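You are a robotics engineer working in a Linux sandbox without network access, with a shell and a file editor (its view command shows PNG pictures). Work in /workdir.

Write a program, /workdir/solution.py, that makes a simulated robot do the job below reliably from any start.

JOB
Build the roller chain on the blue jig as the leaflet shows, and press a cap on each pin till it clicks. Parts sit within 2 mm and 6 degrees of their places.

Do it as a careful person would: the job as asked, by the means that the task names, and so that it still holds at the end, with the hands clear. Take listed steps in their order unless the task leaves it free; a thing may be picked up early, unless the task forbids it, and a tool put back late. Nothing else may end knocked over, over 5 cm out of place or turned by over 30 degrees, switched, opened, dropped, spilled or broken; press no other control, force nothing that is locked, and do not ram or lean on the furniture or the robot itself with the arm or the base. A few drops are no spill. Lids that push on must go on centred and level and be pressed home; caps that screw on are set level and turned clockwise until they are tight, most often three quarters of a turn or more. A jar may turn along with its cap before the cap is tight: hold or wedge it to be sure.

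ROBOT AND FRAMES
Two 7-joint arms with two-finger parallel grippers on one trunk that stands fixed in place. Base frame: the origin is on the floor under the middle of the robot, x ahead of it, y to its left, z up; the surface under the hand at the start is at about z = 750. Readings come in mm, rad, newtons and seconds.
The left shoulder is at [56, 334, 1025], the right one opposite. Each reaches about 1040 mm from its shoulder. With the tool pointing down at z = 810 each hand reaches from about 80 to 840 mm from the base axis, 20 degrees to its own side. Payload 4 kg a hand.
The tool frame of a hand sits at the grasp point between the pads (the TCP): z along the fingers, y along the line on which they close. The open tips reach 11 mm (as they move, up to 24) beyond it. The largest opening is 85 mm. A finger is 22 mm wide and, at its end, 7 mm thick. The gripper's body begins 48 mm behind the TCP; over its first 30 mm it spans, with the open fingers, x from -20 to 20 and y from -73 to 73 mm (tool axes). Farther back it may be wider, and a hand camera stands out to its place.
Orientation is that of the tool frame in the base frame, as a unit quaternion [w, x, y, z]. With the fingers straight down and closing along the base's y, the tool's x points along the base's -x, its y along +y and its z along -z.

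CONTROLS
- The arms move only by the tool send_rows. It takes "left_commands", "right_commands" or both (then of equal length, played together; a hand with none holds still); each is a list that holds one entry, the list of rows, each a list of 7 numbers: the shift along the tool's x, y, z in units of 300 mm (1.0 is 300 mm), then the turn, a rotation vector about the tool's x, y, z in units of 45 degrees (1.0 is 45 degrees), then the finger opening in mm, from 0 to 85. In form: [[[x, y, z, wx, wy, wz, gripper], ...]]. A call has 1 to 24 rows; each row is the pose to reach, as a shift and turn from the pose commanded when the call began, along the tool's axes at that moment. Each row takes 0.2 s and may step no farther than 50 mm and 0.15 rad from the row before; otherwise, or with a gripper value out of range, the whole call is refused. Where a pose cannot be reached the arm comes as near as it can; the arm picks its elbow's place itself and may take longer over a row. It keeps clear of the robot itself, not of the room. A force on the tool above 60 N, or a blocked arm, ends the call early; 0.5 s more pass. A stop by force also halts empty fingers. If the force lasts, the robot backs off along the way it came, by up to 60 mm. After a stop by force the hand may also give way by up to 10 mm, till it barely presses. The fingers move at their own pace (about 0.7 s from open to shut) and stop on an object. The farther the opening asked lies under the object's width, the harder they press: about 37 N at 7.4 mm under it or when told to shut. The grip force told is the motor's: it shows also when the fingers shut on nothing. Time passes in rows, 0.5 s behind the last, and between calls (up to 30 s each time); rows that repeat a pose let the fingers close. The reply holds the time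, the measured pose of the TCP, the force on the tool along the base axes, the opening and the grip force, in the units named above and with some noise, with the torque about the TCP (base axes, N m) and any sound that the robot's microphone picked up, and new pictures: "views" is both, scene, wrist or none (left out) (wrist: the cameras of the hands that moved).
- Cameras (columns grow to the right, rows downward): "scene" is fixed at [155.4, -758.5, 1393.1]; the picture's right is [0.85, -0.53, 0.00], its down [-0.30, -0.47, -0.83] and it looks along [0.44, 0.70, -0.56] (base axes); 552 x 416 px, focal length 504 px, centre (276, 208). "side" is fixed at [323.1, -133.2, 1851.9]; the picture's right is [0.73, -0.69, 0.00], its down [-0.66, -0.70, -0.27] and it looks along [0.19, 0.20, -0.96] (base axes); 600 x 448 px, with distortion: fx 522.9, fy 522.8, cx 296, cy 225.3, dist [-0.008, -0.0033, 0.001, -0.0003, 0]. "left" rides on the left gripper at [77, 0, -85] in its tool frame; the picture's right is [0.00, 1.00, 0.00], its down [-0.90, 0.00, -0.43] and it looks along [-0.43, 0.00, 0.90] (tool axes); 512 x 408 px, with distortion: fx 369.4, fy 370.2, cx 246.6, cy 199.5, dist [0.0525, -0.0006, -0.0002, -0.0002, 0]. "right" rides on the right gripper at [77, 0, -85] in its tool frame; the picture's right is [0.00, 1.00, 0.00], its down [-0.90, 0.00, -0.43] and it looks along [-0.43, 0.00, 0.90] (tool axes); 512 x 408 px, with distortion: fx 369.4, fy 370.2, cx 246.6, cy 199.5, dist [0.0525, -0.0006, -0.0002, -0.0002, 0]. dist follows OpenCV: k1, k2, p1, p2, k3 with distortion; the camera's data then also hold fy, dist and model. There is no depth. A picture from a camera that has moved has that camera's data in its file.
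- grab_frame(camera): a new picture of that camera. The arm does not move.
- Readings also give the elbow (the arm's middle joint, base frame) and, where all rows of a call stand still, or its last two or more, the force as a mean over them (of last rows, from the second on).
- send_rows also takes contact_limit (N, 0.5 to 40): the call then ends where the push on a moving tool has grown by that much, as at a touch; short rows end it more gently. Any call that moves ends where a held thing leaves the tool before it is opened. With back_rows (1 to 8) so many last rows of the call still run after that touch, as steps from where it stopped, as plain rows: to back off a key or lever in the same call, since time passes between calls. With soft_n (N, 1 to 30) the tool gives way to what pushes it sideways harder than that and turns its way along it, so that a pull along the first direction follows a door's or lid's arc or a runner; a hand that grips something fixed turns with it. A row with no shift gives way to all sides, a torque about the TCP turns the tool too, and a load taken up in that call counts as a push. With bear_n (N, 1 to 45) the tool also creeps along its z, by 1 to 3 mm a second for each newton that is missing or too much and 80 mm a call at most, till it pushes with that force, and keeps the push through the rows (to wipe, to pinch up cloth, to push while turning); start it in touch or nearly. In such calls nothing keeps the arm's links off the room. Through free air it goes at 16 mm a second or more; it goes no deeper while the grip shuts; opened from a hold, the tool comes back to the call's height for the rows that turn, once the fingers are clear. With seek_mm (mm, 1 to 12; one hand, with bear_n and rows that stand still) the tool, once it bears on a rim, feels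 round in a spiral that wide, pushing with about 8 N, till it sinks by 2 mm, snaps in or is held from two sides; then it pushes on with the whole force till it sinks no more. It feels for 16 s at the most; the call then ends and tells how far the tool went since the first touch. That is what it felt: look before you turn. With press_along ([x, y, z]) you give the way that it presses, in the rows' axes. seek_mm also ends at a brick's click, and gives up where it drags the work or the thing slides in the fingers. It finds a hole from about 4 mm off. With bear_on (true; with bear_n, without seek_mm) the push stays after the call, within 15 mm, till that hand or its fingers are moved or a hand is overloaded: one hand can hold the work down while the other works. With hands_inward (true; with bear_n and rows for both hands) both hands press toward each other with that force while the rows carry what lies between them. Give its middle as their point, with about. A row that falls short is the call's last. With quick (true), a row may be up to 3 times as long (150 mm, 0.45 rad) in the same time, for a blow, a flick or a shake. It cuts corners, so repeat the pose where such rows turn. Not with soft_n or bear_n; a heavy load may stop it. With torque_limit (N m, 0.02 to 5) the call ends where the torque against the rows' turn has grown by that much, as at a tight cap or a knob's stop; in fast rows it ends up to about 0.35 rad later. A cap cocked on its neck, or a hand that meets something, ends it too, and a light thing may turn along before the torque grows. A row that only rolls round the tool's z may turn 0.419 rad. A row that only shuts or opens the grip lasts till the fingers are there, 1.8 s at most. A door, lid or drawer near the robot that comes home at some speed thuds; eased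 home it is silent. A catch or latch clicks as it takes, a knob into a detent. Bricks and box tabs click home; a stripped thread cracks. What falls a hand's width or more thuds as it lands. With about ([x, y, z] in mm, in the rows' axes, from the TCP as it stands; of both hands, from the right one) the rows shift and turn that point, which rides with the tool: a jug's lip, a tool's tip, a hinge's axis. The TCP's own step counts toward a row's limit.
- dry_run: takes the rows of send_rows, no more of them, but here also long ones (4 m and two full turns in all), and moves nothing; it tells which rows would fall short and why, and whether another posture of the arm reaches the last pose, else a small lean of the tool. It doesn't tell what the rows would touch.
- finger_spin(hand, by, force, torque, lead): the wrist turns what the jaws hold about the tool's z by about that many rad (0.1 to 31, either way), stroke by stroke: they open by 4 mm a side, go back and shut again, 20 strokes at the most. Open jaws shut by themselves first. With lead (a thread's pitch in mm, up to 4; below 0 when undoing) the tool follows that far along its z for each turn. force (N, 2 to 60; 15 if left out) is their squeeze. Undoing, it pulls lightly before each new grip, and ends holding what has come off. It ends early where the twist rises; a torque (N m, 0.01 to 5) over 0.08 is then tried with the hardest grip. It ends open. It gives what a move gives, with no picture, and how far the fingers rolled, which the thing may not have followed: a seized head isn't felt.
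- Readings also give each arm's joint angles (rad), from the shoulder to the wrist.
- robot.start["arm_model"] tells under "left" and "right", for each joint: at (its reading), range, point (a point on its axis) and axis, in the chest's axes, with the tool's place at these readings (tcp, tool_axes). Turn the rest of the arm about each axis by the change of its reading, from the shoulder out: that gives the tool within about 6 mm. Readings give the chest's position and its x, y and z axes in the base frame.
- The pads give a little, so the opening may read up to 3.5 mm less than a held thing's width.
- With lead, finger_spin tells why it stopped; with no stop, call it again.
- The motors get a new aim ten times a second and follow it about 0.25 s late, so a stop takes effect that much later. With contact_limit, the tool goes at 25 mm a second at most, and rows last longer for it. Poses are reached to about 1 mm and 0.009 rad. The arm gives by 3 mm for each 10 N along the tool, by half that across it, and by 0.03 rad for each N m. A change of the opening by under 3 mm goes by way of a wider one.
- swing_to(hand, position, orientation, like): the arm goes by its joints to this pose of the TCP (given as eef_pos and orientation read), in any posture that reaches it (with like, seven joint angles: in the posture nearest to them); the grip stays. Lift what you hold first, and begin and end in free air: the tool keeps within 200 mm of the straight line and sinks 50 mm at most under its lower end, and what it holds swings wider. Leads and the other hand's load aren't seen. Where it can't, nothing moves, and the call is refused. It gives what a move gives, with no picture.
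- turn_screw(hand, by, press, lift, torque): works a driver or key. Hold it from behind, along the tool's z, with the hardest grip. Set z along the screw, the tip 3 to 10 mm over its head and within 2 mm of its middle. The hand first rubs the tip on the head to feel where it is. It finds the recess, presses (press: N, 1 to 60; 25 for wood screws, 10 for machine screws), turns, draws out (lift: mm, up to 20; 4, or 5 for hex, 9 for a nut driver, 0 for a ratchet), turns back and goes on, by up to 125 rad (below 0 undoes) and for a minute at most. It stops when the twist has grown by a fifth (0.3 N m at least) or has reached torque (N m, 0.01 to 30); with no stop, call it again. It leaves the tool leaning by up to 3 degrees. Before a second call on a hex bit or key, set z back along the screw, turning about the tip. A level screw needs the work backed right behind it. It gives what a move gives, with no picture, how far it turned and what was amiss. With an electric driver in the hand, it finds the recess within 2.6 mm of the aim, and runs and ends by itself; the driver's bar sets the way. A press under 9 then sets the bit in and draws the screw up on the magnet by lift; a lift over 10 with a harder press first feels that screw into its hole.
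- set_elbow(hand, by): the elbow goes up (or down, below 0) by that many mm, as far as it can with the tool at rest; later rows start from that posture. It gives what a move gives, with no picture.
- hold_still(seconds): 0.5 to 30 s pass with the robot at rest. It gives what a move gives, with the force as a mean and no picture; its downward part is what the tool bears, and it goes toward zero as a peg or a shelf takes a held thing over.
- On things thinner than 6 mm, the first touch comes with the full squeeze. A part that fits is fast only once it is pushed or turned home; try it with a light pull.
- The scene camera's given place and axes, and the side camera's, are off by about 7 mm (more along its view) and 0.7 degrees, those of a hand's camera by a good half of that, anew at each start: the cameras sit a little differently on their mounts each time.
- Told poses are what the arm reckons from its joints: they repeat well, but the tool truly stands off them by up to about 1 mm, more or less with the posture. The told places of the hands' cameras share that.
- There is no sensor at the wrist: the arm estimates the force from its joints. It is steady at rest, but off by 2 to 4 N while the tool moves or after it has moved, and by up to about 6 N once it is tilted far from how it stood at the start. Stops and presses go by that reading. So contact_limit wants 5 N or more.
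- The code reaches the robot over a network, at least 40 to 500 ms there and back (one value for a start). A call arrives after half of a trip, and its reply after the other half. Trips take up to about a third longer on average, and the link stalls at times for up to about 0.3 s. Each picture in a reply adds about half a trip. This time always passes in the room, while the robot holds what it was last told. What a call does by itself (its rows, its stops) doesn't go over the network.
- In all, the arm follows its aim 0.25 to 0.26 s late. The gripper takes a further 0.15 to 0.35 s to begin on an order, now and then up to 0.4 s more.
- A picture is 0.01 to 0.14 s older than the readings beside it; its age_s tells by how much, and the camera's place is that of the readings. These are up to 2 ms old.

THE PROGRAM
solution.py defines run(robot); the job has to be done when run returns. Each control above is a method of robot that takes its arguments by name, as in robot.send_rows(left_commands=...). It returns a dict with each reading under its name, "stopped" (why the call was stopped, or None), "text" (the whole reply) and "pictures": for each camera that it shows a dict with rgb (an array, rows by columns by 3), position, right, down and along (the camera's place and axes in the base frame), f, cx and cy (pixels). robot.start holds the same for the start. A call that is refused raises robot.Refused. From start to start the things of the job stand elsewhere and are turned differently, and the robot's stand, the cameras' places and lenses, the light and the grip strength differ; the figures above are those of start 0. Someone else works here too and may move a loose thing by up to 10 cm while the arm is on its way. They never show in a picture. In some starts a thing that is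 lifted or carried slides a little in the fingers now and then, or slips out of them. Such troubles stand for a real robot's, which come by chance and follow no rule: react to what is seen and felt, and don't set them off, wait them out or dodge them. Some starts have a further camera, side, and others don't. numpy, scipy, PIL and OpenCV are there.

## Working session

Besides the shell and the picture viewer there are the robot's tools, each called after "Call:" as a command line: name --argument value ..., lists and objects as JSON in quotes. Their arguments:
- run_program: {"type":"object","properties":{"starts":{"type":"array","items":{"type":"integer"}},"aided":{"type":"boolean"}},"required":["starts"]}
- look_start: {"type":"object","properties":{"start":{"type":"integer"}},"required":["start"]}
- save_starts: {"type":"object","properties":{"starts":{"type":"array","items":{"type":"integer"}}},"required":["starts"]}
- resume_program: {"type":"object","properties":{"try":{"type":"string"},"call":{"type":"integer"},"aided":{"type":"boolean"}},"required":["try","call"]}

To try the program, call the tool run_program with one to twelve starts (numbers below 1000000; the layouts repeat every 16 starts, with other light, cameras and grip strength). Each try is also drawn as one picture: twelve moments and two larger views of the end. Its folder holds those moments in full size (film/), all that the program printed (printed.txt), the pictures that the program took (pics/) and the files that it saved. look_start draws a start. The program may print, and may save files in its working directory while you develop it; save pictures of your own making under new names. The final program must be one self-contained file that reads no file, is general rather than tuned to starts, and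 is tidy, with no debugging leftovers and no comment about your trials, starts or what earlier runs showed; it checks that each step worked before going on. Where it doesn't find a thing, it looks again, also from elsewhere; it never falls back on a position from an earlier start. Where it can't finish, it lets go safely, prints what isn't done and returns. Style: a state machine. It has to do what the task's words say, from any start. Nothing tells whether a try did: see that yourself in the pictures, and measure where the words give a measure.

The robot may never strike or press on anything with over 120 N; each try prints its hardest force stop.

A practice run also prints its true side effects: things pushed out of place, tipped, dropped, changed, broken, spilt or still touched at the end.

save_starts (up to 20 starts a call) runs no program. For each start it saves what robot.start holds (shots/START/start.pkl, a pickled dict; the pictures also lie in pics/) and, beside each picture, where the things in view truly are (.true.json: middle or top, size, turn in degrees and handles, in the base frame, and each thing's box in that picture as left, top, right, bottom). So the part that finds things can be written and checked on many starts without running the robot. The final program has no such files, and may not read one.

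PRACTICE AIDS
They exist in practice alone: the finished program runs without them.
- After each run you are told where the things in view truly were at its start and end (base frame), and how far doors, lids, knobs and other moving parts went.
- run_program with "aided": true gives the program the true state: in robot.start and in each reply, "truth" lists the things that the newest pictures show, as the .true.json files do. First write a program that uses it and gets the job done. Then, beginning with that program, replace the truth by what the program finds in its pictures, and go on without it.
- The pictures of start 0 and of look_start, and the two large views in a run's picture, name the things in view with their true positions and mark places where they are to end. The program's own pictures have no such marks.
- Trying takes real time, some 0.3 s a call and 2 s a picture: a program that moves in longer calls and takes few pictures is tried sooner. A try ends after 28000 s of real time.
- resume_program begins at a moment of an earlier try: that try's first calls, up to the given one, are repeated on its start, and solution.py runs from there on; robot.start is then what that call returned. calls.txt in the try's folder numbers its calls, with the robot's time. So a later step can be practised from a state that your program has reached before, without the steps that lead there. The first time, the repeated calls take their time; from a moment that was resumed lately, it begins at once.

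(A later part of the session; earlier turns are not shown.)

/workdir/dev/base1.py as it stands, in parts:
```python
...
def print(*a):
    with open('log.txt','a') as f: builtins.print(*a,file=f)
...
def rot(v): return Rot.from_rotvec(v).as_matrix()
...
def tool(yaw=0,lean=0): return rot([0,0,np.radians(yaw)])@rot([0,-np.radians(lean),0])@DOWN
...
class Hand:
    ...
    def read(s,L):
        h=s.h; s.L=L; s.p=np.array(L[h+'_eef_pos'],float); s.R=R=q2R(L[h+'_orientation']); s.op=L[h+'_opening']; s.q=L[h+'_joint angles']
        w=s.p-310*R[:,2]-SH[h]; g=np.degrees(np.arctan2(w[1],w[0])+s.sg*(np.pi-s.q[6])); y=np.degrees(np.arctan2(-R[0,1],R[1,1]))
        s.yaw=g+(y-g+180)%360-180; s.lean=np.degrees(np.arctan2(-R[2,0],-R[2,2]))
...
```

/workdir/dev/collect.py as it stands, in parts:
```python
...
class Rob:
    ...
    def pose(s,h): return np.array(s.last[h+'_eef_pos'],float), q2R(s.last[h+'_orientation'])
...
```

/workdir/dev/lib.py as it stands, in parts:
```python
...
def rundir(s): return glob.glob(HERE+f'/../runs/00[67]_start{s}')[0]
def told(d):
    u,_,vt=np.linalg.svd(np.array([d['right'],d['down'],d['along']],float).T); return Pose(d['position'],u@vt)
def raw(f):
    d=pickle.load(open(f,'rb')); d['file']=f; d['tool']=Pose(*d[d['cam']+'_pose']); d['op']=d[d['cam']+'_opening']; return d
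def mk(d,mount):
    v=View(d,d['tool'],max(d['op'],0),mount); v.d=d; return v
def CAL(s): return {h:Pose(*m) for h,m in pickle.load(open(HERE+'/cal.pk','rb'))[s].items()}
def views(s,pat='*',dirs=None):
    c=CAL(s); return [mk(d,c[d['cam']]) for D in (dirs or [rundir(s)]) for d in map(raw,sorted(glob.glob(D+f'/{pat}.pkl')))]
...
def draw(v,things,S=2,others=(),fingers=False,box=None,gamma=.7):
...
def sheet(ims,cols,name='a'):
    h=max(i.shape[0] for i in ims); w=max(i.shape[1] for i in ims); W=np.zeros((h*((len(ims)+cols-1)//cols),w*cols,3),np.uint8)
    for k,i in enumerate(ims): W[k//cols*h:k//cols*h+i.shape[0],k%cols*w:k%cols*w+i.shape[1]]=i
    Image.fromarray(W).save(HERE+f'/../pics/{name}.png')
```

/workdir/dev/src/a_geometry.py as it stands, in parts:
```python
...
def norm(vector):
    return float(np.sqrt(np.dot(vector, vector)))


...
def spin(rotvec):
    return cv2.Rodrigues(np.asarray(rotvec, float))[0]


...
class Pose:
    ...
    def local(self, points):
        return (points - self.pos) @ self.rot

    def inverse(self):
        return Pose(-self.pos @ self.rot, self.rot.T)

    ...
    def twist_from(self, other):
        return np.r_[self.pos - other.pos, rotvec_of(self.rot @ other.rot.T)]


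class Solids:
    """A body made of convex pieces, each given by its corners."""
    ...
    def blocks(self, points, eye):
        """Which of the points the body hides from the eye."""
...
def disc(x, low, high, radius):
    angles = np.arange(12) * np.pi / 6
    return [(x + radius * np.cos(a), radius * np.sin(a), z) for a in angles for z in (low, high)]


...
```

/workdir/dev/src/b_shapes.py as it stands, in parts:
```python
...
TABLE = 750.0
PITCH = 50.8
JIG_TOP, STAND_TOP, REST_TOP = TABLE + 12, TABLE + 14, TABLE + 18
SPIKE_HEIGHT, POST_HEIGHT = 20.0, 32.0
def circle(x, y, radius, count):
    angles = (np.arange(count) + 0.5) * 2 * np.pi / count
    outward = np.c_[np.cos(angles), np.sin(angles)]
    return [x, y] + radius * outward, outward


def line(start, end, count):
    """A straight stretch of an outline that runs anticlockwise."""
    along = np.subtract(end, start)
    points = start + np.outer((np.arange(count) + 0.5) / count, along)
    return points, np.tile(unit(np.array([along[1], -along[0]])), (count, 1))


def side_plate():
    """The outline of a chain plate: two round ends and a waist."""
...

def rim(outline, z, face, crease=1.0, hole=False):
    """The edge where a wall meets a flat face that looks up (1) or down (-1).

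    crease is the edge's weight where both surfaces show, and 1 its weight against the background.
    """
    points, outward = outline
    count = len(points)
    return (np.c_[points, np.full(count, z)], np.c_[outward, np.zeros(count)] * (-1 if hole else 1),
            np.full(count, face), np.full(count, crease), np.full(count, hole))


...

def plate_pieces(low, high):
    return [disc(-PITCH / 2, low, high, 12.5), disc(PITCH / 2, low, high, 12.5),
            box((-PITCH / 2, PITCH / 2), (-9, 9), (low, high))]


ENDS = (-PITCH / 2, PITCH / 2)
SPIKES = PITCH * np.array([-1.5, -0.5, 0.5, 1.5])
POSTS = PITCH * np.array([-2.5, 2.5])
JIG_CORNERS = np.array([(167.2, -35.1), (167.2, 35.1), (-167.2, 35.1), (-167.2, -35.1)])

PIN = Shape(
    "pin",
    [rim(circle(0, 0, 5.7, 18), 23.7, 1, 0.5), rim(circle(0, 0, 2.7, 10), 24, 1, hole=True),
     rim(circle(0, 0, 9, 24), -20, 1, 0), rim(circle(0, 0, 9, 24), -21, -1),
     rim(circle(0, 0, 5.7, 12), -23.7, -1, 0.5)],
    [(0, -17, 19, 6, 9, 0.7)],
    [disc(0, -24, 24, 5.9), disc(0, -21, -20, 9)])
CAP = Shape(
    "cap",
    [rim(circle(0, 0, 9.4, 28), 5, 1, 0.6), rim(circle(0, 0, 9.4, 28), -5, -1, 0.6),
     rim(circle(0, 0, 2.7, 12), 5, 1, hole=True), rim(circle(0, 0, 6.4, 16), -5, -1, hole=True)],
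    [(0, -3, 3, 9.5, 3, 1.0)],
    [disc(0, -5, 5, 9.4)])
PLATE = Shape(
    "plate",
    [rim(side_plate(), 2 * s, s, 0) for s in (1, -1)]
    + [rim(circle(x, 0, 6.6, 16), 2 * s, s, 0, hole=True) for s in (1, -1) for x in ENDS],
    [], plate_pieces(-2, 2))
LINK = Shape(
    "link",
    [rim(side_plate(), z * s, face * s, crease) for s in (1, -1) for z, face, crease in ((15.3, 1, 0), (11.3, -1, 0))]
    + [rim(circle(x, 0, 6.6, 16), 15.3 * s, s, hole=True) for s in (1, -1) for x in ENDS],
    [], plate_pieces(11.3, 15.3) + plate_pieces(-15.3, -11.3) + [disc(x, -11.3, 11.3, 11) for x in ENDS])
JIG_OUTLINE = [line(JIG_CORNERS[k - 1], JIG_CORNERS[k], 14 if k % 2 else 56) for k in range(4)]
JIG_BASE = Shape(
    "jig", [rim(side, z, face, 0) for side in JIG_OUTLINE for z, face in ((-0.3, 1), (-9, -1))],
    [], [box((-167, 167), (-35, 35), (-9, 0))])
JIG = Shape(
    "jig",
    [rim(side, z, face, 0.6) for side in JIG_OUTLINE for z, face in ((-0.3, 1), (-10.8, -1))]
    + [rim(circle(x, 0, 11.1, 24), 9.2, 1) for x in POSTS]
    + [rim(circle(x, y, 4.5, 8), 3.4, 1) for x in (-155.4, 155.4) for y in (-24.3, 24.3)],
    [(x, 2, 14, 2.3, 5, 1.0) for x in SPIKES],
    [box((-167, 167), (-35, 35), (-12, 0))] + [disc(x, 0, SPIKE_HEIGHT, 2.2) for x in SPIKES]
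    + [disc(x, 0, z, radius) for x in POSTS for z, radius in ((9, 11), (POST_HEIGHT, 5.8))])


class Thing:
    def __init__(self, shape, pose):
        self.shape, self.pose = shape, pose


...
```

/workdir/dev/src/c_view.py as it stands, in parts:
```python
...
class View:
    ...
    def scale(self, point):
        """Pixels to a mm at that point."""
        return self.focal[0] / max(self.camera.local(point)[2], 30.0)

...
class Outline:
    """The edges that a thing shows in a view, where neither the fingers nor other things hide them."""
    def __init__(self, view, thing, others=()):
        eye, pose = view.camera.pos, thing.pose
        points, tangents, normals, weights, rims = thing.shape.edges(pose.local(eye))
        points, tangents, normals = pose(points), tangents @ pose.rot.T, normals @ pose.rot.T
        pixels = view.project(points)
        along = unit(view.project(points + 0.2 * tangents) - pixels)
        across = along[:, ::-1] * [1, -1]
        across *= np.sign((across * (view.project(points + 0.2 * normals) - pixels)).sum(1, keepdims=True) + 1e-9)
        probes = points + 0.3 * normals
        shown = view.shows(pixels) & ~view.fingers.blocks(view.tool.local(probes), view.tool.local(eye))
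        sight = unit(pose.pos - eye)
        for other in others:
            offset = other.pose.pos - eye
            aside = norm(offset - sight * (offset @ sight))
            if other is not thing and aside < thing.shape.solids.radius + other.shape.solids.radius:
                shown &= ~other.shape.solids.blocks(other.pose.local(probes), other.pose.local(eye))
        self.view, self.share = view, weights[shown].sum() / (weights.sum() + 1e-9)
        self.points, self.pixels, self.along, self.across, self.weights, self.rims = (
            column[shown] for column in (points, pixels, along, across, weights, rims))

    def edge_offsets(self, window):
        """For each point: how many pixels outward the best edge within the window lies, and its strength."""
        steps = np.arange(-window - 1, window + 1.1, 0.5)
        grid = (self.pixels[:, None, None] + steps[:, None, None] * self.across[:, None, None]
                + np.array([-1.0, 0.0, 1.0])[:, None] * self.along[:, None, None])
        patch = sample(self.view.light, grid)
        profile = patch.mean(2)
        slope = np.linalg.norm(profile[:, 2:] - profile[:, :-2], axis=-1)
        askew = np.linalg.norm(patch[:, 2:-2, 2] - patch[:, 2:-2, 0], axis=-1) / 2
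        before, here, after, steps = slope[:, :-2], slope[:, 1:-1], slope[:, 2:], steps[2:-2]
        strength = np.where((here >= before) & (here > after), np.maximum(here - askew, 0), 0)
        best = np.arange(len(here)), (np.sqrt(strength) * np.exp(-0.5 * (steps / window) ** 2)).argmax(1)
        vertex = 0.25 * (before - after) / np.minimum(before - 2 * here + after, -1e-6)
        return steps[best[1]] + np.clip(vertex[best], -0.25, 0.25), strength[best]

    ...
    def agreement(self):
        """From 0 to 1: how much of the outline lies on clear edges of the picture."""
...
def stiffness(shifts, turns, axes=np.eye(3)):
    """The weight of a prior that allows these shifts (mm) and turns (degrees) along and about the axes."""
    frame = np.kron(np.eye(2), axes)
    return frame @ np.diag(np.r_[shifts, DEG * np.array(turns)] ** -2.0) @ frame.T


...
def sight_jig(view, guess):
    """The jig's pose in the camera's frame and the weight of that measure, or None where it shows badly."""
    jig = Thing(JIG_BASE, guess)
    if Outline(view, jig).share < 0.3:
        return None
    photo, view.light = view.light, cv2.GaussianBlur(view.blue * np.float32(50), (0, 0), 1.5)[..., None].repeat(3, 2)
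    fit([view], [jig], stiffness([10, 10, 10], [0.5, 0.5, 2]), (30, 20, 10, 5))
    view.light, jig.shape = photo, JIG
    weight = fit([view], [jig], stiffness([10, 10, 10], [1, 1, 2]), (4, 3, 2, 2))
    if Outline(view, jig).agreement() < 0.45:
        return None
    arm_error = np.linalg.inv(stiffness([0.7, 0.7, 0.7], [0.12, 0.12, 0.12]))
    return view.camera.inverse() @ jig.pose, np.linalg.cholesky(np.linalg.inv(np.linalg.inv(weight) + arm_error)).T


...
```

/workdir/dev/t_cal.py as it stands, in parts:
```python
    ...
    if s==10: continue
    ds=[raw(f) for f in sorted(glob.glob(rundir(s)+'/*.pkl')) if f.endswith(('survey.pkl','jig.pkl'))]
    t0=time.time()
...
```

```bash
cd /workdir/dev && cat > t3.py <<'E'
from lib import *
s=0
ds=[raw(f) for f in sorted(glob.glob(rundir(s)+'/*.pkl')) if f.endswith(('survey.pkl','jig.pkl'))]
M={h:(lambda d:d['tool'].inverse()@told(d))(next(d for d in ds if d['cam']==h)) for h in('left','right')}
G=Pose([640,10,762],spin(np.pi/2*Z)); ims=[]
for d in ds:
    v=mk(d,M[d['cam']]); jig=Thing(JIG_BASE,G)
    if Outline(v,jig).share<.3: continue
    photo, v.light = v.light, cv2.GaussianBlur(v.blue * np.float32(50), (0, 0), 1.5)[..., None].repeat(3, 2)
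    fit([v], [jig], stiffness([10, 10, 10], [0.5, 0.5, 2]), (30, 20, 10, 5)); a=jig.pose.twist_from(G)
    v.light,jig.shape=photo,JIG
    fit([v], [jig], stiffness([10, 10, 10], [1, 1, 2]), (4, 3, 2, 2)); b=jig.pose.twist_from(G); g1=Outline(v,jig).agreement()
    ims.append(draw(v,[jig],S=1.5))
    fit([v], [jig], stiffness([10, 10, 10], [1, 1, 2]), (6,6,4,4, 3, 3,2, 2,2)); c=jig.pose.twist_from(G); k=[1,1,1,1e3,1e3,1e3]
    print(d['file'][-20:],(a*k).round(1),(b*k).round(1),round(g1,2),(c*k).round(1),round(Outline(v,jig).agreement(),2))
sheet([ims[i] for i in(1,2,5,7)],2)
E
python3 t3.py
```

```text
001_right_survey.pkl [-2.  -1.1  5.6 -4.  -4.2 -2.1] [  0.2  -0.    2.7   0.5 -11.    2.2] 0.76 [  0.3   0.    2.6   1.1 -11.7   2.7] 0.76
003_right_survey.pkl [-6.9 -0.9  6.3 -0.1 -0.6  0.7] [-6.  -0.1  2.9 18.9  6.3  3.7] 0.76 [-6.  -0.1  3.  21.2  8.9  4.3] 0.76
/004_left_survey.pkl [-1.3  5.1 -2.8  0.6 -0.9 -2.8] [-1.   4.9 -4.2  6.9 -3.1 -0.1] 0.77 [-1.   5.  -4.1  9.  -3.2  0.4] 0.77
/006_left_survey.pkl [ 1.8  5.8 -4.1  3.3 -2.9 -5.2] [ 2.1  5.4 -4.8  8.8 -6.  -1.5] 0.77 [ 2.1  5.4 -4.8  8.9 -6.2 -1.5] 0.77
rt0/012_left_jig.pkl [-6.  -4.3  0.5  2.6  4.2 -1.9] [-6.  -4.1  0.6 -2.1  8.2 -2.9] 0.75 [-6.1 -0.4 -9.  28.  15.  -0.5] 0.71
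rt0/013_left_jig.pkl [ 0.5 -6.6 -1.  -7.9  2.  -0.9] [ 1.  -7.  -0.7 -7.4 -1.4 -3.5] 0.69 [ 1.  -7.  -0.7 -7.4 -1.7 -3.5] 0.69
rt0/014_left_jig.pkl [ 5.1  0.  -1.   8.5 -0.1 -3.8] [ 5.5  0.1  0.2 -2.7 -1.3 -1.3] 0.76 [ 5.2  0.  -2.3 -7.1 29.4 -1.2] 0.76
t0/024_right_jig.pkl [-3.1  7.7  8.4 -6.   4.9 -2.2] [ -2.9   2.3  -1.1 -23.4  16.7  -4.8] 0.71 [ -2.9   2.4  -1.1 -23.9  18.4  -5.1] 0.71
t0/025_right_jig.pkl [ 3.3  3.5  6.9  2.9  0.2 -0.9] [ 4.   3.8  7.7  7.   1.7 -1.1] 0.67 [ 4.   3.7  7.7  7.   2.2 -1.1] 0.67
t0/026_right_jig.pkl [ 2.   0.1  7.2 -6.3 -0.   1.4] [ 2.3 -2.5  7.9  3.5 -2.7 -1.9] 0.71 [  2.5  -2.6   6.5  23.5 -34.6  -0.3] 0.76
```

View /workdir/pics/a.png

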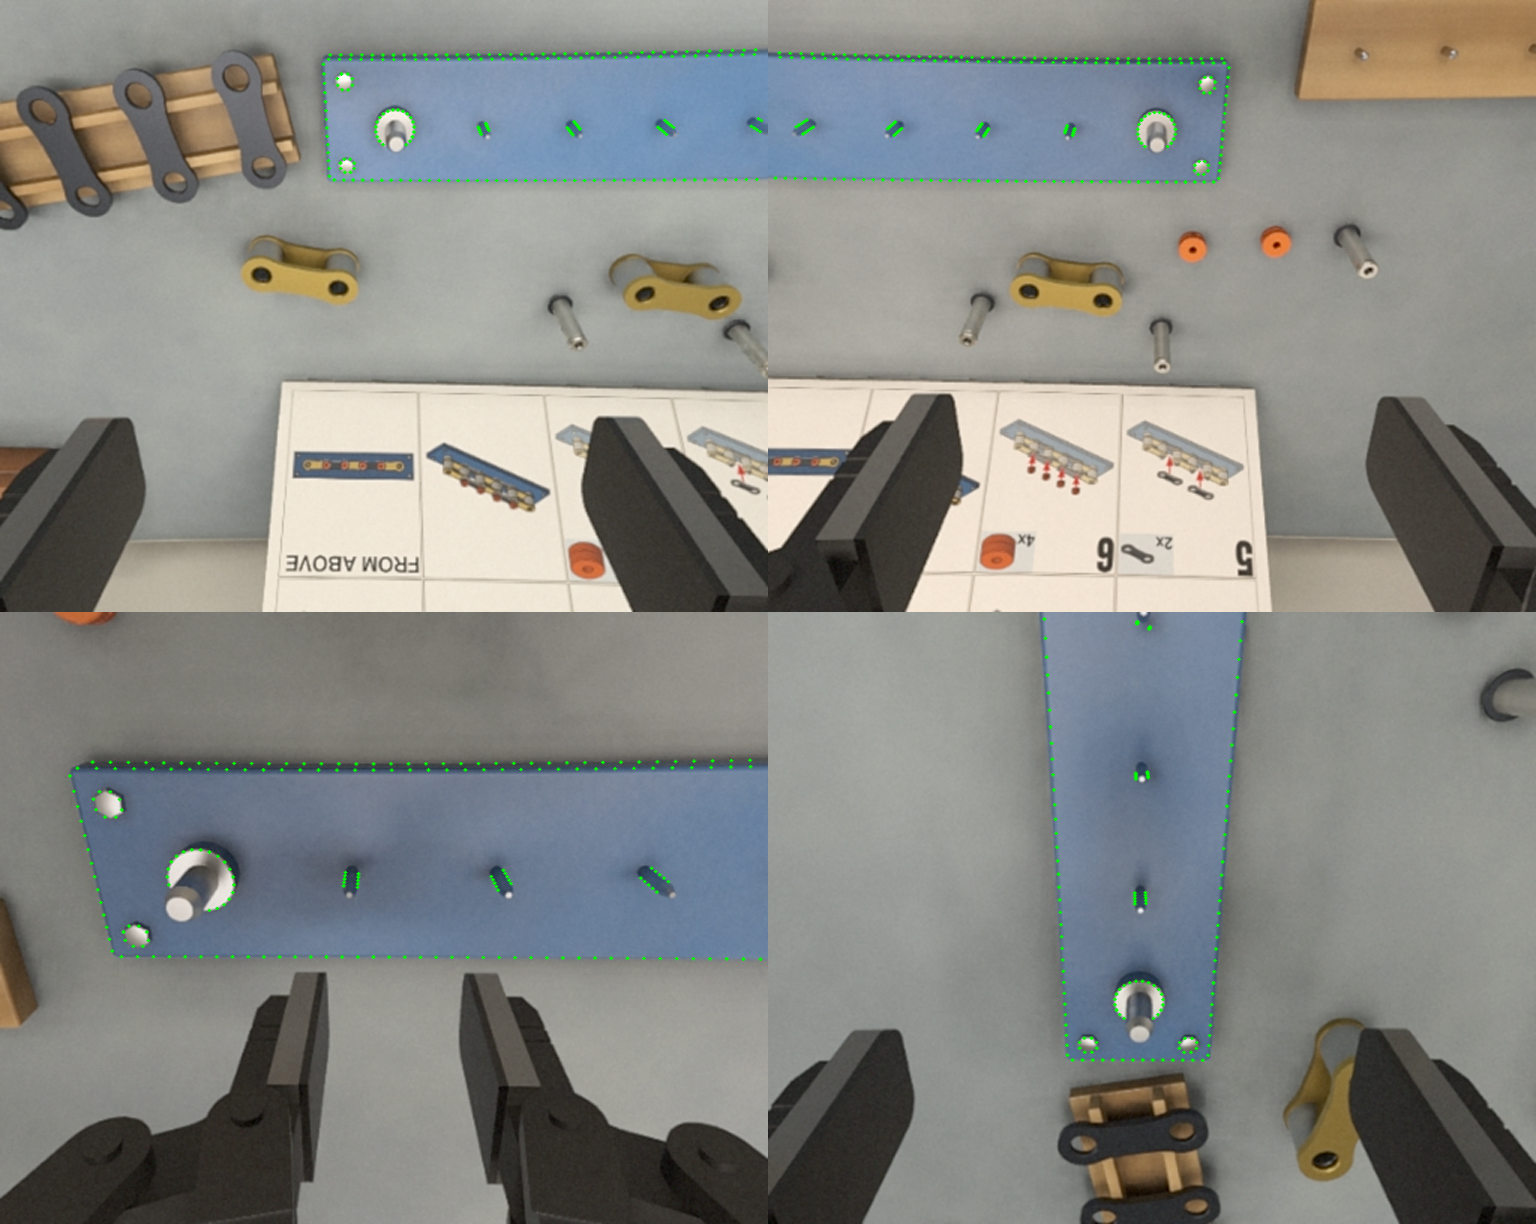

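```bash
cd /workdir/dev && python3 - <<'E'
p='src/b_shapes.py'; s=open(p).read()
s=s.replace("PITCH = 50.8","PITCH = 50.0").replace("167.2","164.8").replace("35.1","34.7").replace("(-167, 167), (-35, 35)","(-164.5, 164.5), (-34.5, 34.5)")
s=s.replace("(-155.4, 155.4)","(-153, 153)").replace("(-24.3, 24.3)","(-24, 24)").replace("11.1, 24), 9.2","10.95, 24), 9.0").replace("(x, 2, 14, 2.3,","(x, 2, 14, 2.25,")
open(p,'w').write(s)
E
python3 t_cal.py
```

```text
0 [5, 5] jig [639.71  10.15] 89.77 rough [ 1.33 -0.86] [array([-2.3, -4.1,  1.9,  7. , -0.5,  1.8]), array([-5.1,  2.2,  8.6, -3.4,  2.5,  3.5])] 0.4
    rms [0.44 1.24 1.89] agree 0.62 0.74
1 [5, 5] jig [640.02 -90.57] 89.83 rough [-12.98   3.43] [array([1.3, 0.3, 0.1, 0.4, 0.6, 6.9]), array([-3.2,  3.4,  6.3, -0.3,  2. , -0.4])] 0.4
    rms [0.46 1.38 2.31] agree 0.53 0.68
2 [4, 5] jig [539.7  -91.32] 89.79 rough [2.7  2.68] [array([ 1.4,  0.9,  2.4, -5.2, -6.6,  2.4]), array([-3.1,  3. , -4.7,  0.7, 10.2,  8.9])] 0.3
    rms [0.61 1.46 1.98] agree 0.6 0.68
3 [4, 6] jig [589.22 -90.77] 89.86 rough [1.22 3.23] [array([ 1.3,  1.2, -1. ,  2.1, -4.4,  3.4]), array([-1.3,  5.8,  4.8,  7.1, -2.9, -4.6])] 0.4
    rms [0.58 1.46 2.5 ] agree 0.62 0.67
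4 [4, 4] jig [539.73 -40.57] 89.95 rough [5.73 1.43] [array([-1.2, -0.7, -3. ,  6. , -1. , -4.5]), array([-2.4,  2.6,  1.3,  1.1, -2.9,  0.9])] 0.3
    rms [0.59 1.52 2.5 ] agree 0.59 0.7
5 [5, 5] jig [639.52   9.64] 90.1 rough [3.64 4.65] [array([-2.2,  1.3,  2.6, -5.2, -3.6,  0.5]), array([-3.8,  0.5,  3.1, -0.8, -5.3, -6.7])] 0.4
    rms [0.65 0.76 1.09] agree 0.61 0.72
6 [5, 5] jig [590.08 -40.37] 90.0 rough [6.08 0.63] [array([ -3.8,   1.2,   5.5,  -5.7, -11.2,  -2.3]), array([ 0.5, -1.8, -3.8, -0.2, -2.3,  3. ])] 0.4
    rms [0.33 0.72 1.63] agree 0.64 0.72
7 [5, 5] jig [639.9  -40.02] 89.85 rough [ 0.9  -3.02] [array([-1.1, -0.1, -3.4, -1.7, -6.9, -2.6]), array([-2.3, -1.6,  4.1, -4. , 12.1,  7.4])] 0.4
    rms [0.54 0.65 1.08] agree 0.62 0.73
8 [5, 5] jig [640.06 -40.15] 89.81 rough [-2.94 -1.15] [array([ -2.7,   2.4,  -2.4,  -2.2, -10.6,   9.6]), array([ 2.8, -3. , -8.3,  3.2, 11. ,  3.2])] 0.4
    rms [0.61 1.03 0.93] agree 0.64 0.72
9 [4, 6] jig [ 589.75 -139.42] 90.1 rough [3.75 0.61] [array([ 2.3,  0.8, -3.9, -1.1,  5.8,  0.6]), array([-3.5,  2.1, -1.2,  6.9, -6.7, -0.7])] 0.4
    rms [1.03 0.98 1.92] agree 0.67 0.75
11 [5, 6] jig [639.78 -90.53] 90.0 rough [3.78 2.47] [array([-3.5,  2.2, -0.5,  5.5,  0.9, -5.9]), array([ 1.8,  2.2, -3.7,  1.9,  2.5, -2.5])] 0.4
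    rms [0.6  1.46 2.27] agree 0.64 0.72
12 [4, 6] jig [539.66 -90.64] 90.0 rough [-2.34 -0.64] [array([ 2. , -1.5,  1.6,  2. , -3.7,  3. ]), array([ 4.5, -1.2, -7.5,  2.2,  3.1,  4.7])] 0.4
    rms [0.55 0.94 1.31] agree 0.56 0.64
13 [5, 5] jig [589.99 -40.57] 89.94 rough [2.53 1.43] [array([-0.6,  0.7, -3.3,  6.6, -5.5,  3.2]), array([-1.7,  0.2, -4.4,  0.9, -0.1, -1.4])] 0.4
    rms [0.41 1.45 2.27] agree 0.66 0.73
14 [4, 4] jig [540.51   9.62] 89.51 rough [-1.49  0.62] [array([ 1.7,  4.5, -1.7, -2.2,  5.1, -0.3]), array([ 0.3, -1.6, -1.4,  2.4,  9.1,  8.7])] 0.3
    rms [0.4  0.82 1.98] agree 0.66 0.71
15 [5, 5] jig [589.51   9.19] 90.1 rough [-4.72  5.25] [array([ 0.2,  1.7, -4. , -2.6,  9.8,  3.3]), array([-3.6,  4. ,  0.7, -8.7,  7.3,  0.3])] 0.4
    rms [0.71 1.41 2.38] agree 0.66 0.72
```

```bash
cd /workdir/dev && cat > t4.py <<'E'
from lib import *
from collections import defaultdict
G=defaultdict(list); PV=defaultdict(list)
for s in (0,1,3,5,8,9,13,15):
  c=CAL(s)
  for v in views(s,'*survey')+views(s,'*jig')+views(s,'*low'):
    j=Thing(JIG,c['jig'])
    if Outline(v,j).share<.2: continue
    fit([v],[j],stiffness([2,2,2],[.15,.15,.15]),(4,3,2,2)); o=Outline(v,j); off,st=o.edge_offsets(2); L=j.pose.local(o.points); eye=j.pose.local(v.camera.pos)
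    kind=v.d['file'].split('_')[-1][:3]+('A' if abs(v.tool.rot[0,0])<.3 else 'X')
    PV[kind].append(j.pose.pos-c['jig'].pos)
    for p,f,k,r in zip(L,off,st,o.rims):
        if k<2: continue
        if not r: g='spike'
        elif p[2]>8: g='collar'
        elif p[2]>2: g='bolt'
        else:
            end=abs(p[0])>164.5; e=(eye[0]*np.sign(p[0])-165) if end else (eye[1]*np.sign(p[1])-35)
            g=('end' if end else 'side')+('bot' if p[2]<-5 else 'topnear' if e>0 else 'topfar')+('1' if abs(e)<60 else '2')
        G[g,kind].append((f/v.scale(j.pose(p)),k))
for k in sorted(G): a=np.array(G[k]); print(k,len(a),np.percentile(a[:,0],[25,50,75]),np.median(a[:,1]).round(1))
for k in PV: print(k,np.mean(PV[k],0),np.std(PV[k],0))
v=views(0,'012*')[0]; print(v.rgb[150,195:215].T); v=views(0,'015*')[0]; print(v.rgb[150,455:478].T)
E
python3 t4.py
```

```text
('bolt', 'jigA') 241 [-0.54 -0.26  0.01] 15.7
('bolt', 'jigX') 254 [-0.61 -0.42 -0.23] 27.0
('bolt', 'lowA') 175 [-0.47 -0.21  0.07] 13.5
('bolt', 'surX') 651 [-1.   -0.45 -0.01] 9.5
('collar', 'jigA') 683 [-0.26 -0.1   0.16] 29.2
('collar', 'jigX') 305 [-0.2  -0.12 -0.02] 39.8
('collar', 'lowA') 227 [-0.11  0.06  0.17] 13.4
('collar', 'surX') 948 [-0.32 -0.1   0.14] 13.8
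('endbot1', 'lowA') 146 [-0.29 -0.15 -0.05] 5.9
('endbot1', 'surX') 95 [-0.68  0.16  0.47] 12.7
('endbot2', 'surX') 100 [-0.13  0.07  0.37] 12.3
('endtopfar1', 'surX') 159 [-0.85 -0.02  0.4 ] 8.7
('endtopfar2', 'jigA') 224 [0.   0.08 0.24] 8.7
('endtopfar2', 'jigX') 224 [-0.06 -0.02  0.02] 9.9
('endtopfar2', 'surX') 266 [-0.04  0.08  0.18] 8.4
('endtopnear1', 'lowA') 179 [-0.03  0.12  0.28] 6.5
('endtopnear1', 'surX') 99 [-0.69 -0.42  0.13] 15.5
('endtopnear2', 'surX') 97 [-0.4  -0.24 -0.03] 20.8
('sidebot1', 'jigX') 566 [0.04 0.12 0.24] 7.8
('sidebot1', 'lowA') 12 [-0.06  0.01  0.07] 6.2
('sidebot2', 'surX') 1200 [-0.45 -0.2  -0.02] 21.5
('sidetopfar1', 'jigA') 1933 [-0.13  0.01  0.1 ] 9.0
('sidetopfar1', 'lowA') 262 [-0.03  0.01  0.07] 7.4
('sidetopfar2', 'jigX') 657 [-0.01  0.04  0.11] 7.1
('sidetopfar2', 'lowA') 136 [-0.04 -0.    0.04] 11.9
('sidetopfar2', 'surX') 1347 [-0.11  0.02  0.14] 9.6
('sidetopnear1', 'jigX') 390 [-0.91 -0.49 -0.22] 13.7
('sidetopnear2', 'surX') 1164 [-0.06  0.18  0.36] 25.1
('spike', 'jigA') 973 [-0.22 -0.08  0.01] 11.0
('spike', 'jigX') 506 [-0.11 -0.07 -0.02] 17.1
('spike', 'lowA') 6 [0.02 0.07 0.6 ] 10.3
('spike', 'surX') 1000 [-0.21 -0.09  0.03] 11.9
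surX [-0.18  0.26 -0.26] [0.68 0.52 0.69]
jigA [ 0.15 -0.62 -1.23] [0.38 1.73 2.81]
jigX [0.27 0.51 0.38] [0.85 0.61 0.62]
lowA [0.39 0.16 0.66] [0.36 0.59 0.6 ]
[[ 85  60  60  74  77  79  80  77  77  78  76  79  79  79  79  76  78  77  76  78]
 [ 90  72  77  92  95  97  97  94  95  97  93  95  95  96  96  92  95  95  94  94]
 [ 95  88 103 121 124 124 125 122 121 123 122 124 124 124 124 121 123 122 122 123]]
[[ 92 108 105 106 107 106 106 108 107 108 109 109 109 112 115 116 114 115 118 118 119 119 119]
 [ 97 107 104 104 105 103 104 105 105 107 108 107 106 109 112 114 113 113 114 116 118 118 117]
 [106 108 101 100 100  97  97  99 100 100 101 103 102 103 106 108 106 104 107 109 110 110 110]]
```

```bash
cd /workdir/dev && cat > t5.py <<'E'
from lib import *
ims=[]
for s in (0,1,3,13):
  c=CAL(s)
  for v in views(s,'*jig'):
    if abs(v.tool.rot[0,0])>.3: continue
    j=Thing(JIG,c['jig']); a0=Outline(v,j).agreement()
    fit([v],[j],stiffness([2,2,2],[.15,.15,.15]),(4,3,2,2)); e=j.pose.twist_from(c['jig'])
    print(s,v.d['file'][-18:],v.tool.pos,e*[1,1,1,1e3,1e3,1e3],round(a0,2),round(Outline(v,j).agreement(),2),v.tool.local(told(v.d).pos))
    if abs(e[2])>3: ims.append(draw(v,[Thing(JIG,c['jig'])],S=2)[:,256:768]); ims.append(draw(v,[j],S=2)[:,256:768])
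sheet(ims[:4],4)
E
python3 t5.py
```

```text
0 0/012_left_jig.pkl [636.9  73.9 901. ] [ 0.02 -1.29  1.06 -0.48  0.17 -0.51] 0.68 0.76 [ 77.09  -0.11 -84.01]
0 0/014_left_jig.pkl [636.2  71.3 860.1] [ 0.01 -0.34  0.03 -0.43  0.61  0.82] 0.76 0.78 [ 77.36   0.68 -84.12]
0 /024_right_jig.pkl [637.3 -46.2 900.9] [ 0.12 -3.51 -5.69 -3.47  0.99 -2.35] 0.62 0.62 [ 75.53  -1.13 -84.29]
0 /026_right_jig.pkl [638.  -46.7 861.6] [ 0.17 -0.63  0.88  0.19  0.01 -1.08] 0.68 0.76 [ 77.42   0.67 -84.64]
1 1/012_left_jig.pkl [638.8 -31.  900.5] [ 0.17 -0.61  1.43  0.6  -0.5  -0.55] 0.61 0.71 [ 76.35   0.26 -84.32]
1 1/014_left_jig.pkl [638.1 -31.9 860. ] [ 0.75  0.6   0.58 -0.37  0.45 -0.3 ] 0.31 0.78 [ 77.46   0.09 -83.67]
1 /023_right_jig.pkl [ 638.5 -150.7  897.1] [-0.6  -4.29 -7.18 -2.14  0.18  0.22] 0.35 0.53 [ 75.51  -0.09 -84.63]
1 /025_right_jig.pkl [ 638.5 -151.1  858.2] [-0.03  0.08 -1.21  1.78 -2.64 -1.7 ] 0.52 0.62 [ 77.82  -0.78 -83.4 ]
3 3/012_left_jig.pkl [588.  -34.6 900.1] [-0.31 -0.71  2.2  -0.59 -0.11 -1.14] 0.47 0.69 [ 76.28  -0.04 -84.31]
3 3/014_left_jig.pkl [587.3 -34.4 859.9] [ 0.73  1.71 -4.87 -2.91  0.54  1.16] 0.33 0.67 [ 76.98  -0.01 -84.41]
3 /023_right_jig.pkl [ 588.7 -155.5  898.9] [ 0.35 -3.69 -5.36 -1.1   0.05 -0.64] 0.59 0.65 [ 76.4    0.51 -83.7 ]
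3 /025_right_jig.pkl [ 587.9 -154.8  858.5] [ 0.54  1.22 -0.46  1.33  2.91 -1.86] 0.45 0.65 [ 77.58  -0.34 -84.01]
13 3/012_left_jig.pkl [582.6  18.3 899.9] [-0.28 -0.88  0.94 -0.12  0.04  0.52] 0.63 0.74 [ 77.1   -0.08 -84.2 ]
13 3/014_left_jig.pkl [582.9  17.4 860. ] [ 0.26  1.16  0.33 -1.13  0.82 -0.55] 0.55 0.78 [ 76.2   -0.05 -84.  ]
13 /022_right_jig.pkl [ 583.1 -103.9  900.3] [-0.1  -4.17 -7.18 -1.77  0.35  1.83] 0.57 0.66 [ 77.62  -0.28 -83.79]
13 /024_right_jig.pkl [ 583.4 -103.   859.6] [0.38 0.64 0.87 0.22 0.8  0.16] 0.57 0.76 [ 76.2    0.56 -83.6 ]
```

View /workdir/pics/a.png

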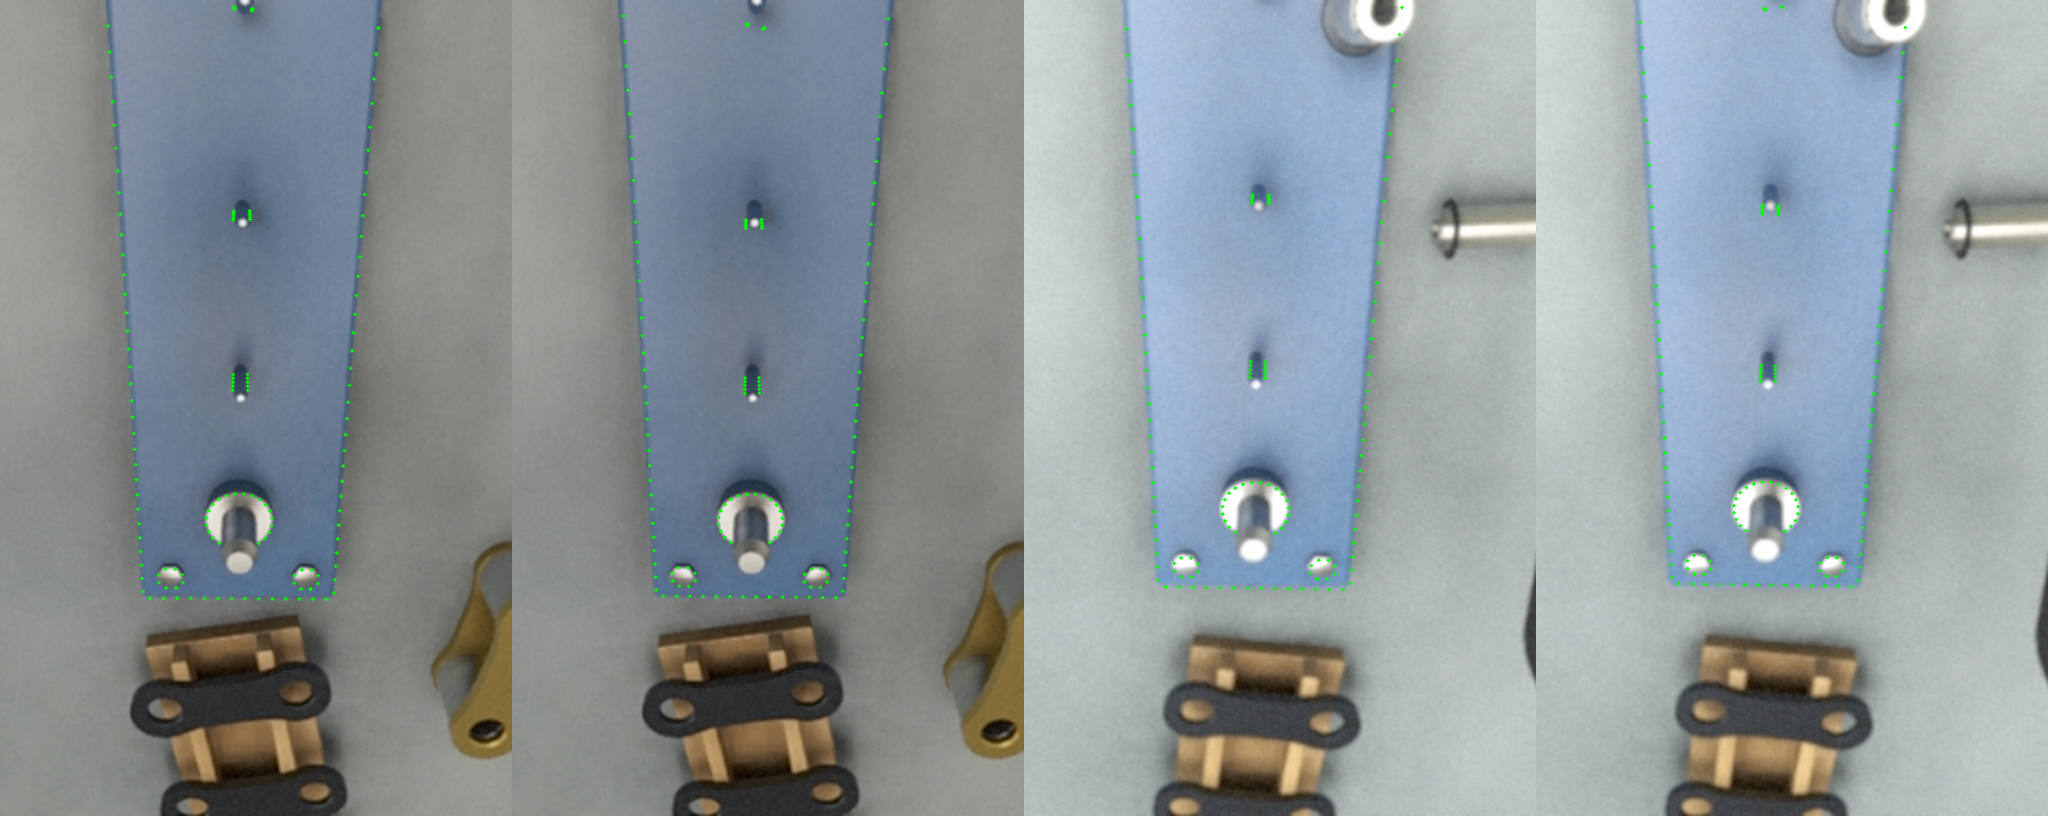

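```bash
cd /workdir/dev && python3 - <<'E'
p='src/b_shapes.py'; s=open(p).read()
a=s.index("def rim("); b=s.index("def plate_pieces")
s=s[:a]+'''# How red, green and blue change across an edge, going away from the material.
ANY, LIGHTER, DARKER, REDDER = (0, 0, 0), (1, 1, 1), (-1, -1, -1), (1, 0, 0)
LESS_ORANGE, LESS_YELLOW = (-1, 0.5, 0.5), (-0.5, -0.5, 1)


def rim(outline, z, face, change=ANY, crease=0.0, hole=False):
    """The edge where a wall meets a flat face that looks up (1) or down (-1).

    Its weight is 1 against the background, and crease where both surfaces show.
    """
    points, outward = outline
    count = len(points)
    return (np.c_[points, np.full(count, z)], np.c_[outward, np.zeros(count)] * (-1 if hole else 1),
            np.full(count, face), np.tile(change, (count, 1)), np.full(count, crease), np.full(count, hole))


class Shape:
    """A part: its rims, its round walls (x, from z, to z, radius, points a side) and its solid pieces."""

    def __init__(self, name, rims, tubes, pieces):
        self.name, self.tubes, self.solids = name, tubes, Solids(pieces)
        self.points, self.walls, self.faces, self.changes, self.creases, self.holes = map(np.concatenate, zip(*rims))
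        self.height = np.ptp(self.solids.corners[:, 2])

    def edges(self, eye):
        """The edges that show from eye: points, tangents, outward directions, colour changes and weights."""
        sight = eye - self.points
        face, wall = self.faces * sight[:, 2] > 0, (self.walls * sight).sum(1) > 0
        weights = np.where(face & wall, self.creases, np.where(self.holes, face, face | wall))
        lifted = self.faces[:, None] * Z
        parts = [(self.points, np.cross(Z, self.walls), np.where(face[:, None], self.walls, lifted),
                  self.changes * (self.holes | (face != wall))[:, None], weights,
                  self.points + 0.4 * (self.walls + lifted))]
        for x, low, high, radius, count in self.tubes:
            spread = np.arccos(min(1.0, radius / np.hypot(eye[0] - x, eye[1])))
            angles = np.arctan2(eye[1], eye[0] - x) + np.repeat([spread, -spread], count)
            outward = np.c_[np.cos(angles), np.sin(angles), 0 * angles]
            points = x * X + radius * outward + np.outer(np.tile(np.linspace(low, high, count), 2), Z)
            parts.append((points, 0 * points + Z, outward, 0 * points, np.ones(2 * count), points + 0.4 * outward))
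        *columns, probes = map(np.concatenate, zip(*parts))
        shown = np.flatnonzero(columns[4] > 0)
        shown = shown[~self.solids.blocks(probes[shown], eye)]
        return [column[shown] for column in columns]


'''+s[b:]
a=s.index("PIN = Shape("); b=s.index("class Thing")
s=s[:a]+'''PIN = Shape(
    "pin",
    [rim(circle(0, 0, 5.7, 18), 23.7, 1, crease=0.5), rim(circle(0, 0, 2.7, 10), 24, 1, DARKER, 1, hole=True),
     rim(circle(0, 0, 9, 24), -20, 1, LIGHTER), rim(circle(0, 0, 9, 24), -21, -1, LIGHTER),
     rim(circle(0, 0, 5.7, 12), -23.7, -1)],
    [(0, -17, 19, 6, 7)],
    [disc(0, -24, 24, 5.9), disc(0, -21, -20, 9)])
CAP = Shape(
    "cap",
    [rim(circle(0, 0, 9.4, 28), 5 * s, s, LESS_ORANGE, 0.6) for s in (1, -1)]
    + [rim(circle(0, 0, 2.7, 12), 5, 1, DARKER, 1, hole=True), rim(circle(0, 0, 6.4, 16), -5, -1, DARKER, 1, hole=True)],
    [(0, -3, 3, 9.5, 3)],
    [disc(0, -5, 5, 9.4)])
PLATE = Shape(
    "plate",
    [rim(side_plate(), 2 * s, s) for s in (1, -1)]
    + [rim(circle(x, 0, 6.6, 16), 2 * s, s, hole=True) for s in (1, -1) for x in ENDS],
    [], plate_pieces(-2, 2))
LINK = Shape(
    "link",
    [rim(side_plate(), z * s, face * s, LESS_YELLOW) for s in (1, -1) for z, face in ((15.3, 1), (11.3, -1))]
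    + [rim(circle(x, 0, 6.6, 16), 15.3 * s, s, DARKER, 1, hole=True) for s in (1, -1) for x in ENDS],
    [], plate_pieces(11.3, 15.3) + plate_pieces(-15.3, -11.3) + [disc(x, -11.3, 11.3, 11) for x in ENDS])
JIG_OUTLINE = [line(JIG_CORNERS[k - 1], JIG_CORNERS[k], 14 if k % 2 else 56) for k in range(4)]
JIG = Shape(
    "jig",
    [rim(side, z, face, REDDER) for side in JIG_OUTLINE for z, face in ((-0.3, 1), (-10.8, -1))]
    + [rim(circle(x, 0, 10.9, 24), 9, 1, crease=1) for x in POSTS]
    + [rim(circle(x, y, 4.15, 8), 3.4, 1, crease=1) for x in (-153, 153) for y in (-24, 24)],
    [(x, 2, 14, 2.2, 5) for x in SPIKES],
    [box((-164.5, 164.5), (-34.5, 34.5), (-12, 0))] + [disc(x, 0, SPIKE_HEIGHT, 2.2) for x in SPIKES]
    + [disc(x, 0, z, radius) for x in POSTS for z, radius in ((9, 10.9), (POST_HEIGHT, 5.8))])


'''+s[b:]
open(p,'w').write(s)
p='src/c_view.py'; s=open(p).read()
s=s.replace("points, tangents, normals, weights, rims = thing","points, tangents, normals, changes, weights = thing")
s=s.replace("self.across, self.weights, self.rims = (\n            column[shown] for column in (points, pixels, along, across, weights, rims))","self.across, self.changes, self.weights = (\n            column[shown] for column in (points, pixels, along, across, changes, weights))")
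s=s.replace("""        slope = np.linalg.norm(profile[:, 2:] - profile[:, :-2], axis=-1)
""","""        change = profile[:, 2:] - profile[:, :-2]
        slope, expected = np.linalg.norm(change, axis=-1), (change[:, 1:-1] * self.changes[:, None]).sum(-1) >= 0
""").replace("np.where((here >= before) & (here > after), np","np.where(expected & (here >= before) & (here > after), np")
s=s.replace("jig = Thing(JIG_BASE, guess)","jig = Thing(JIG, guess)").replace("view.light, jig.shape = photo, JIG","view.light = photo").replace("view.blue * np.float32(50)","view.blue * np.float32(-50)")
open(p,'w').write(s)
E
sed -i 's/for p,f,k,r in zip(L,off,st,o.rims):/for p,f,k in zip(L,off,st):/;s/if not r: g=/if abs(p[1])<3 and abs(p[0])<90: g=/;$d' t4.py; python3 t_cal.py | cut -c1-150; python3 t4.py
```

```text
0 [5, 5] jig [639.77  10.1 ] 89.81 rough [ 1.39 -0.91] [array([-2.4, -4.1,  1.9,  7.5, -0.2,  1.3]), array([-5.6,  1.8,  9.9, -4.6,  0.9,  2.1])] 0.6
    rms [0.24 0.57 0.5 ] agree 0.75 0.77
1 [5, 6] jig [640.21 -90.15] 89.91 rough [-12.79   3.85] [array([0.7, 0.3, 0.1, 1.6, 3.2, 5.9]), array([-3.3,  3.1,  7.1, -0.9,  0.2, -2.1])] 0.5
    rms [0.55 0.5  0.67] agree 0.64 0.72
2 [4, 5] jig [540.03 -90.26] 90.01 rough [3.03 3.74] [array([ 0.2,  0.1,  3.3, -5.5, -5.1, -1.9]), array([-1.7,  1.7, -0.6, -2.4, -0.4,  3. ])] 0.4
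    rms [0.32 0.99 1.56] agree 0.53 0.71
3 [4, 6] jig [589.56 -89.66] 89.95 rough [1.56 4.34] [array([ 0.6,  0.3,  0.3,  1.4, -5.7,  0.9]), array([-1. ,  4.8,  6.6,  2.7, -6.7, -6.5])] 0.5
    rms [0.34 0.39 0.76] agree 0.66 0.71
4 [4, 4] jig [539.97 -39.66] 90.04 rough [5.97 2.34] [array([-1.4, -1.2, -0.8,  4.7, -5.4, -5.7]), array([-2.1,  2.5,  3. ,  2.1, -8.9, -1.4])] 0.4
    rms [0.35 0.36 0.74] agree 0.66 0.72
5 [5, 5] jig [639.65  10.35] 90.22 rough [3.78 5.36] [array([-3. ,  1. ,  2.7, -5.3, -2.4, -1.8]), array([-3.9,  0.3,  4.1, -1.6, -7.5, -9.1])] 0.5
    rms [0.52 0.48 0.53] agree 0.72 0.77
6 [5, 5] jig [590.24 -39.8 ] 90.07 rough [6.24 1.2 ] [array([ -4.7,   0.9,   5.9,  -6.3, -10.3,  -3.3]), array([ 0.8, -2. , -2.8, -0.6, -5.4,  1.4])] 
    rms [0.25 0.38 0.71] agree 0.7 0.74
7 [5, 5] jig [640.07 -39.8 ] 89.96 rough [ 1.07 -2.8 ] [array([-0.9, -0. , -3.1, -0.7, -7.6, -4. ]), array([-2.3, -1.9,  4.8, -3.9, 10.4,  5.2])] 0.4
    rms [0.34 0.43 0.68] agree 0.74 0.77
8 [5, 5] jig [640.16 -39.11] 90.01 rough [-2.84 -0.11] [array([-3.7,  1. , -2.1, -6. , -9.3,  6.1]), array([ 4.6, -3.2, -6.8,  3. ,  5.3,  0.7])] 0.4
    rms [0.44 0.7  0.74] agree 0.67 0.74
9 [4, 6] jig [ 590.08 -139.83] 90.14 rough [4.08 0.2 ] [array([ 4. ,  0.7, -2.8, -0. ,  2.8, -0.6]), array([-4.8,  2.2, -0.4,  7.4, -7.2, -1.3])] 0.5
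    rms [0.53 0.42 0.79] agree 0.74 0.78
11 [5, 6] jig [639.99 -89.43] 90.03 rough [3.99 3.57] [array([-4.6,  2.3,  0.3,  6.9,  3.8, -6.5]), array([ 2.6,  2.1, -2.8,  0.5, -0.4, -3.7])] 0.5
    rms [0.52 0.69 0.69] agree 0.7 0.75
12 [4, 5] jig [540.13 -89.92] 90.14 rough [-1.87  0.08] [array([ 2.9, -1.7,  2.8,  2.6, -8.8,  1.3]), array([ 7. , -1.7, -5.4,  1.3, -5.5,  2. ])] 0.4
    rms [0.5  0.65 0.96] agree 0.61 0.68
13 [5, 6] jig [590.08 -39.88] 90.01 rough [2.63 2.13] [array([-1.3,  0.5, -3.2,  5.9, -4.7,  2.2]), array([-1.7,  0.1, -3.5, -0.3, -2.4, -1.9])] 0.5
    rms [0.32 0.51 0.69] agree 0.71 0.76
14 [4, 4] jig [540.57  10.01] 89.7 rough [-1.43  1.01] [array([ 1.6,  4.3, -0.8, -0.9,  5.2, -3.6]), array([ 1.2, -2. ,  1.9,  2. ,  0.2,  4.5])] 0.4
    rms [0.31 0.52 0.49] agree 0.7 0.75
15 [5, 5] jig [589.9    9.61] 90.04 rough [-4.32  5.67] [array([-0. ,  2. , -1.5, -1.5,  5.5,  4.6]), array([ -3.1,   3.7,   2.6, -11.3,   2.7,   0.5]
    rms [0.27 0.33 0.49] agree 0.71 0.74
('bolt', 'jigA') 238 [-0.24  0.02  0.24] 17.0
('bolt', 'jigX') 255 [-0.24 -0.09  0.09] 27.0
('bolt', 'lowA') 221 [-0.17 -0.02  0.1 ] 21.4
('bolt', 'surX') 654 [-0.65 -0.17  0.29] 9.2
('collar', 'jigA') 684 [-0.26 -0.16 -0.04] 29.1
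('collar', 'jigX') 304 [-0.16 -0.07  0.03] 39.4
('collar', 'lowA') 254 [0.   0.13 0.23] 15.2
('collar', 'surX') 947 [-0.26 -0.07  0.17] 13.7
('endbot1', 'lowA') 171 [-0.21 -0.12 -0.03] 6.4
('endbot1', 'surX') 82 [0.18 0.55 0.76] 8.3
('endbot2', 'surX') 100 [-0.2   0.02  0.23] 12.1
('endtopfar1', 'surX') 139 [0.13 0.33 0.54] 7.2
('endtopfar2', 'jigA') 218 [-0.07  0.01  0.08] 8.7
('endtopfar2', 'jigX') 224 [-0.03  0.01  0.05] 9.9
('endtopfar2', 'surX') 262 [-0.02  0.07  0.17] 8.1
('sidebot1', 'jigX') 550 [0.02 0.08 0.21] 7.8
('sidebot1', 'lowA') 10 [0.03 0.13 0.16] 6.4
('sidebot2', 'surX') 1201 [-0.35 -0.16 -0.05] 21.3
('sidetopfar1', 'jigA') 1829 [-0.02  0.04  0.11] 7.8
('sidetopfar1', 'lowA') 245 [-0.01  0.03  0.08] 8.2
('sidetopfar2', 'jigX') 655 [0.01 0.07 0.17] 7.1
('sidetopfar2', 'lowA') 136 [-0.03 -0.    0.03] 12.0
('sidetopfar2', 'surX') 1322 [-0.14  0.01  0.11] 9.5
('spike', 'jigA') 1004 [-0.14 -0.03  0.03] 11.6
('spike', 'jigX') 506 [-0.06 -0.01  0.04] 17.1
('spike', 'lowA') 6 [0.12 0.15 0.17] 9.6
('spike', 'surX') 1006 [-0.13 -0.04  0.06] 11.9
surX [ 0.22  0.03 -0.37] [0.39 0.32 0.52]
jigA [ 0.02 -0.07  0.56] [0.37 0.7  0.53]
jigX [-0.27  0.08 -0.45] [0.31 0.31 0.25]
lowA [ 0.12 -0.1  -0.19] [0.24 0.34 0.46]
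```

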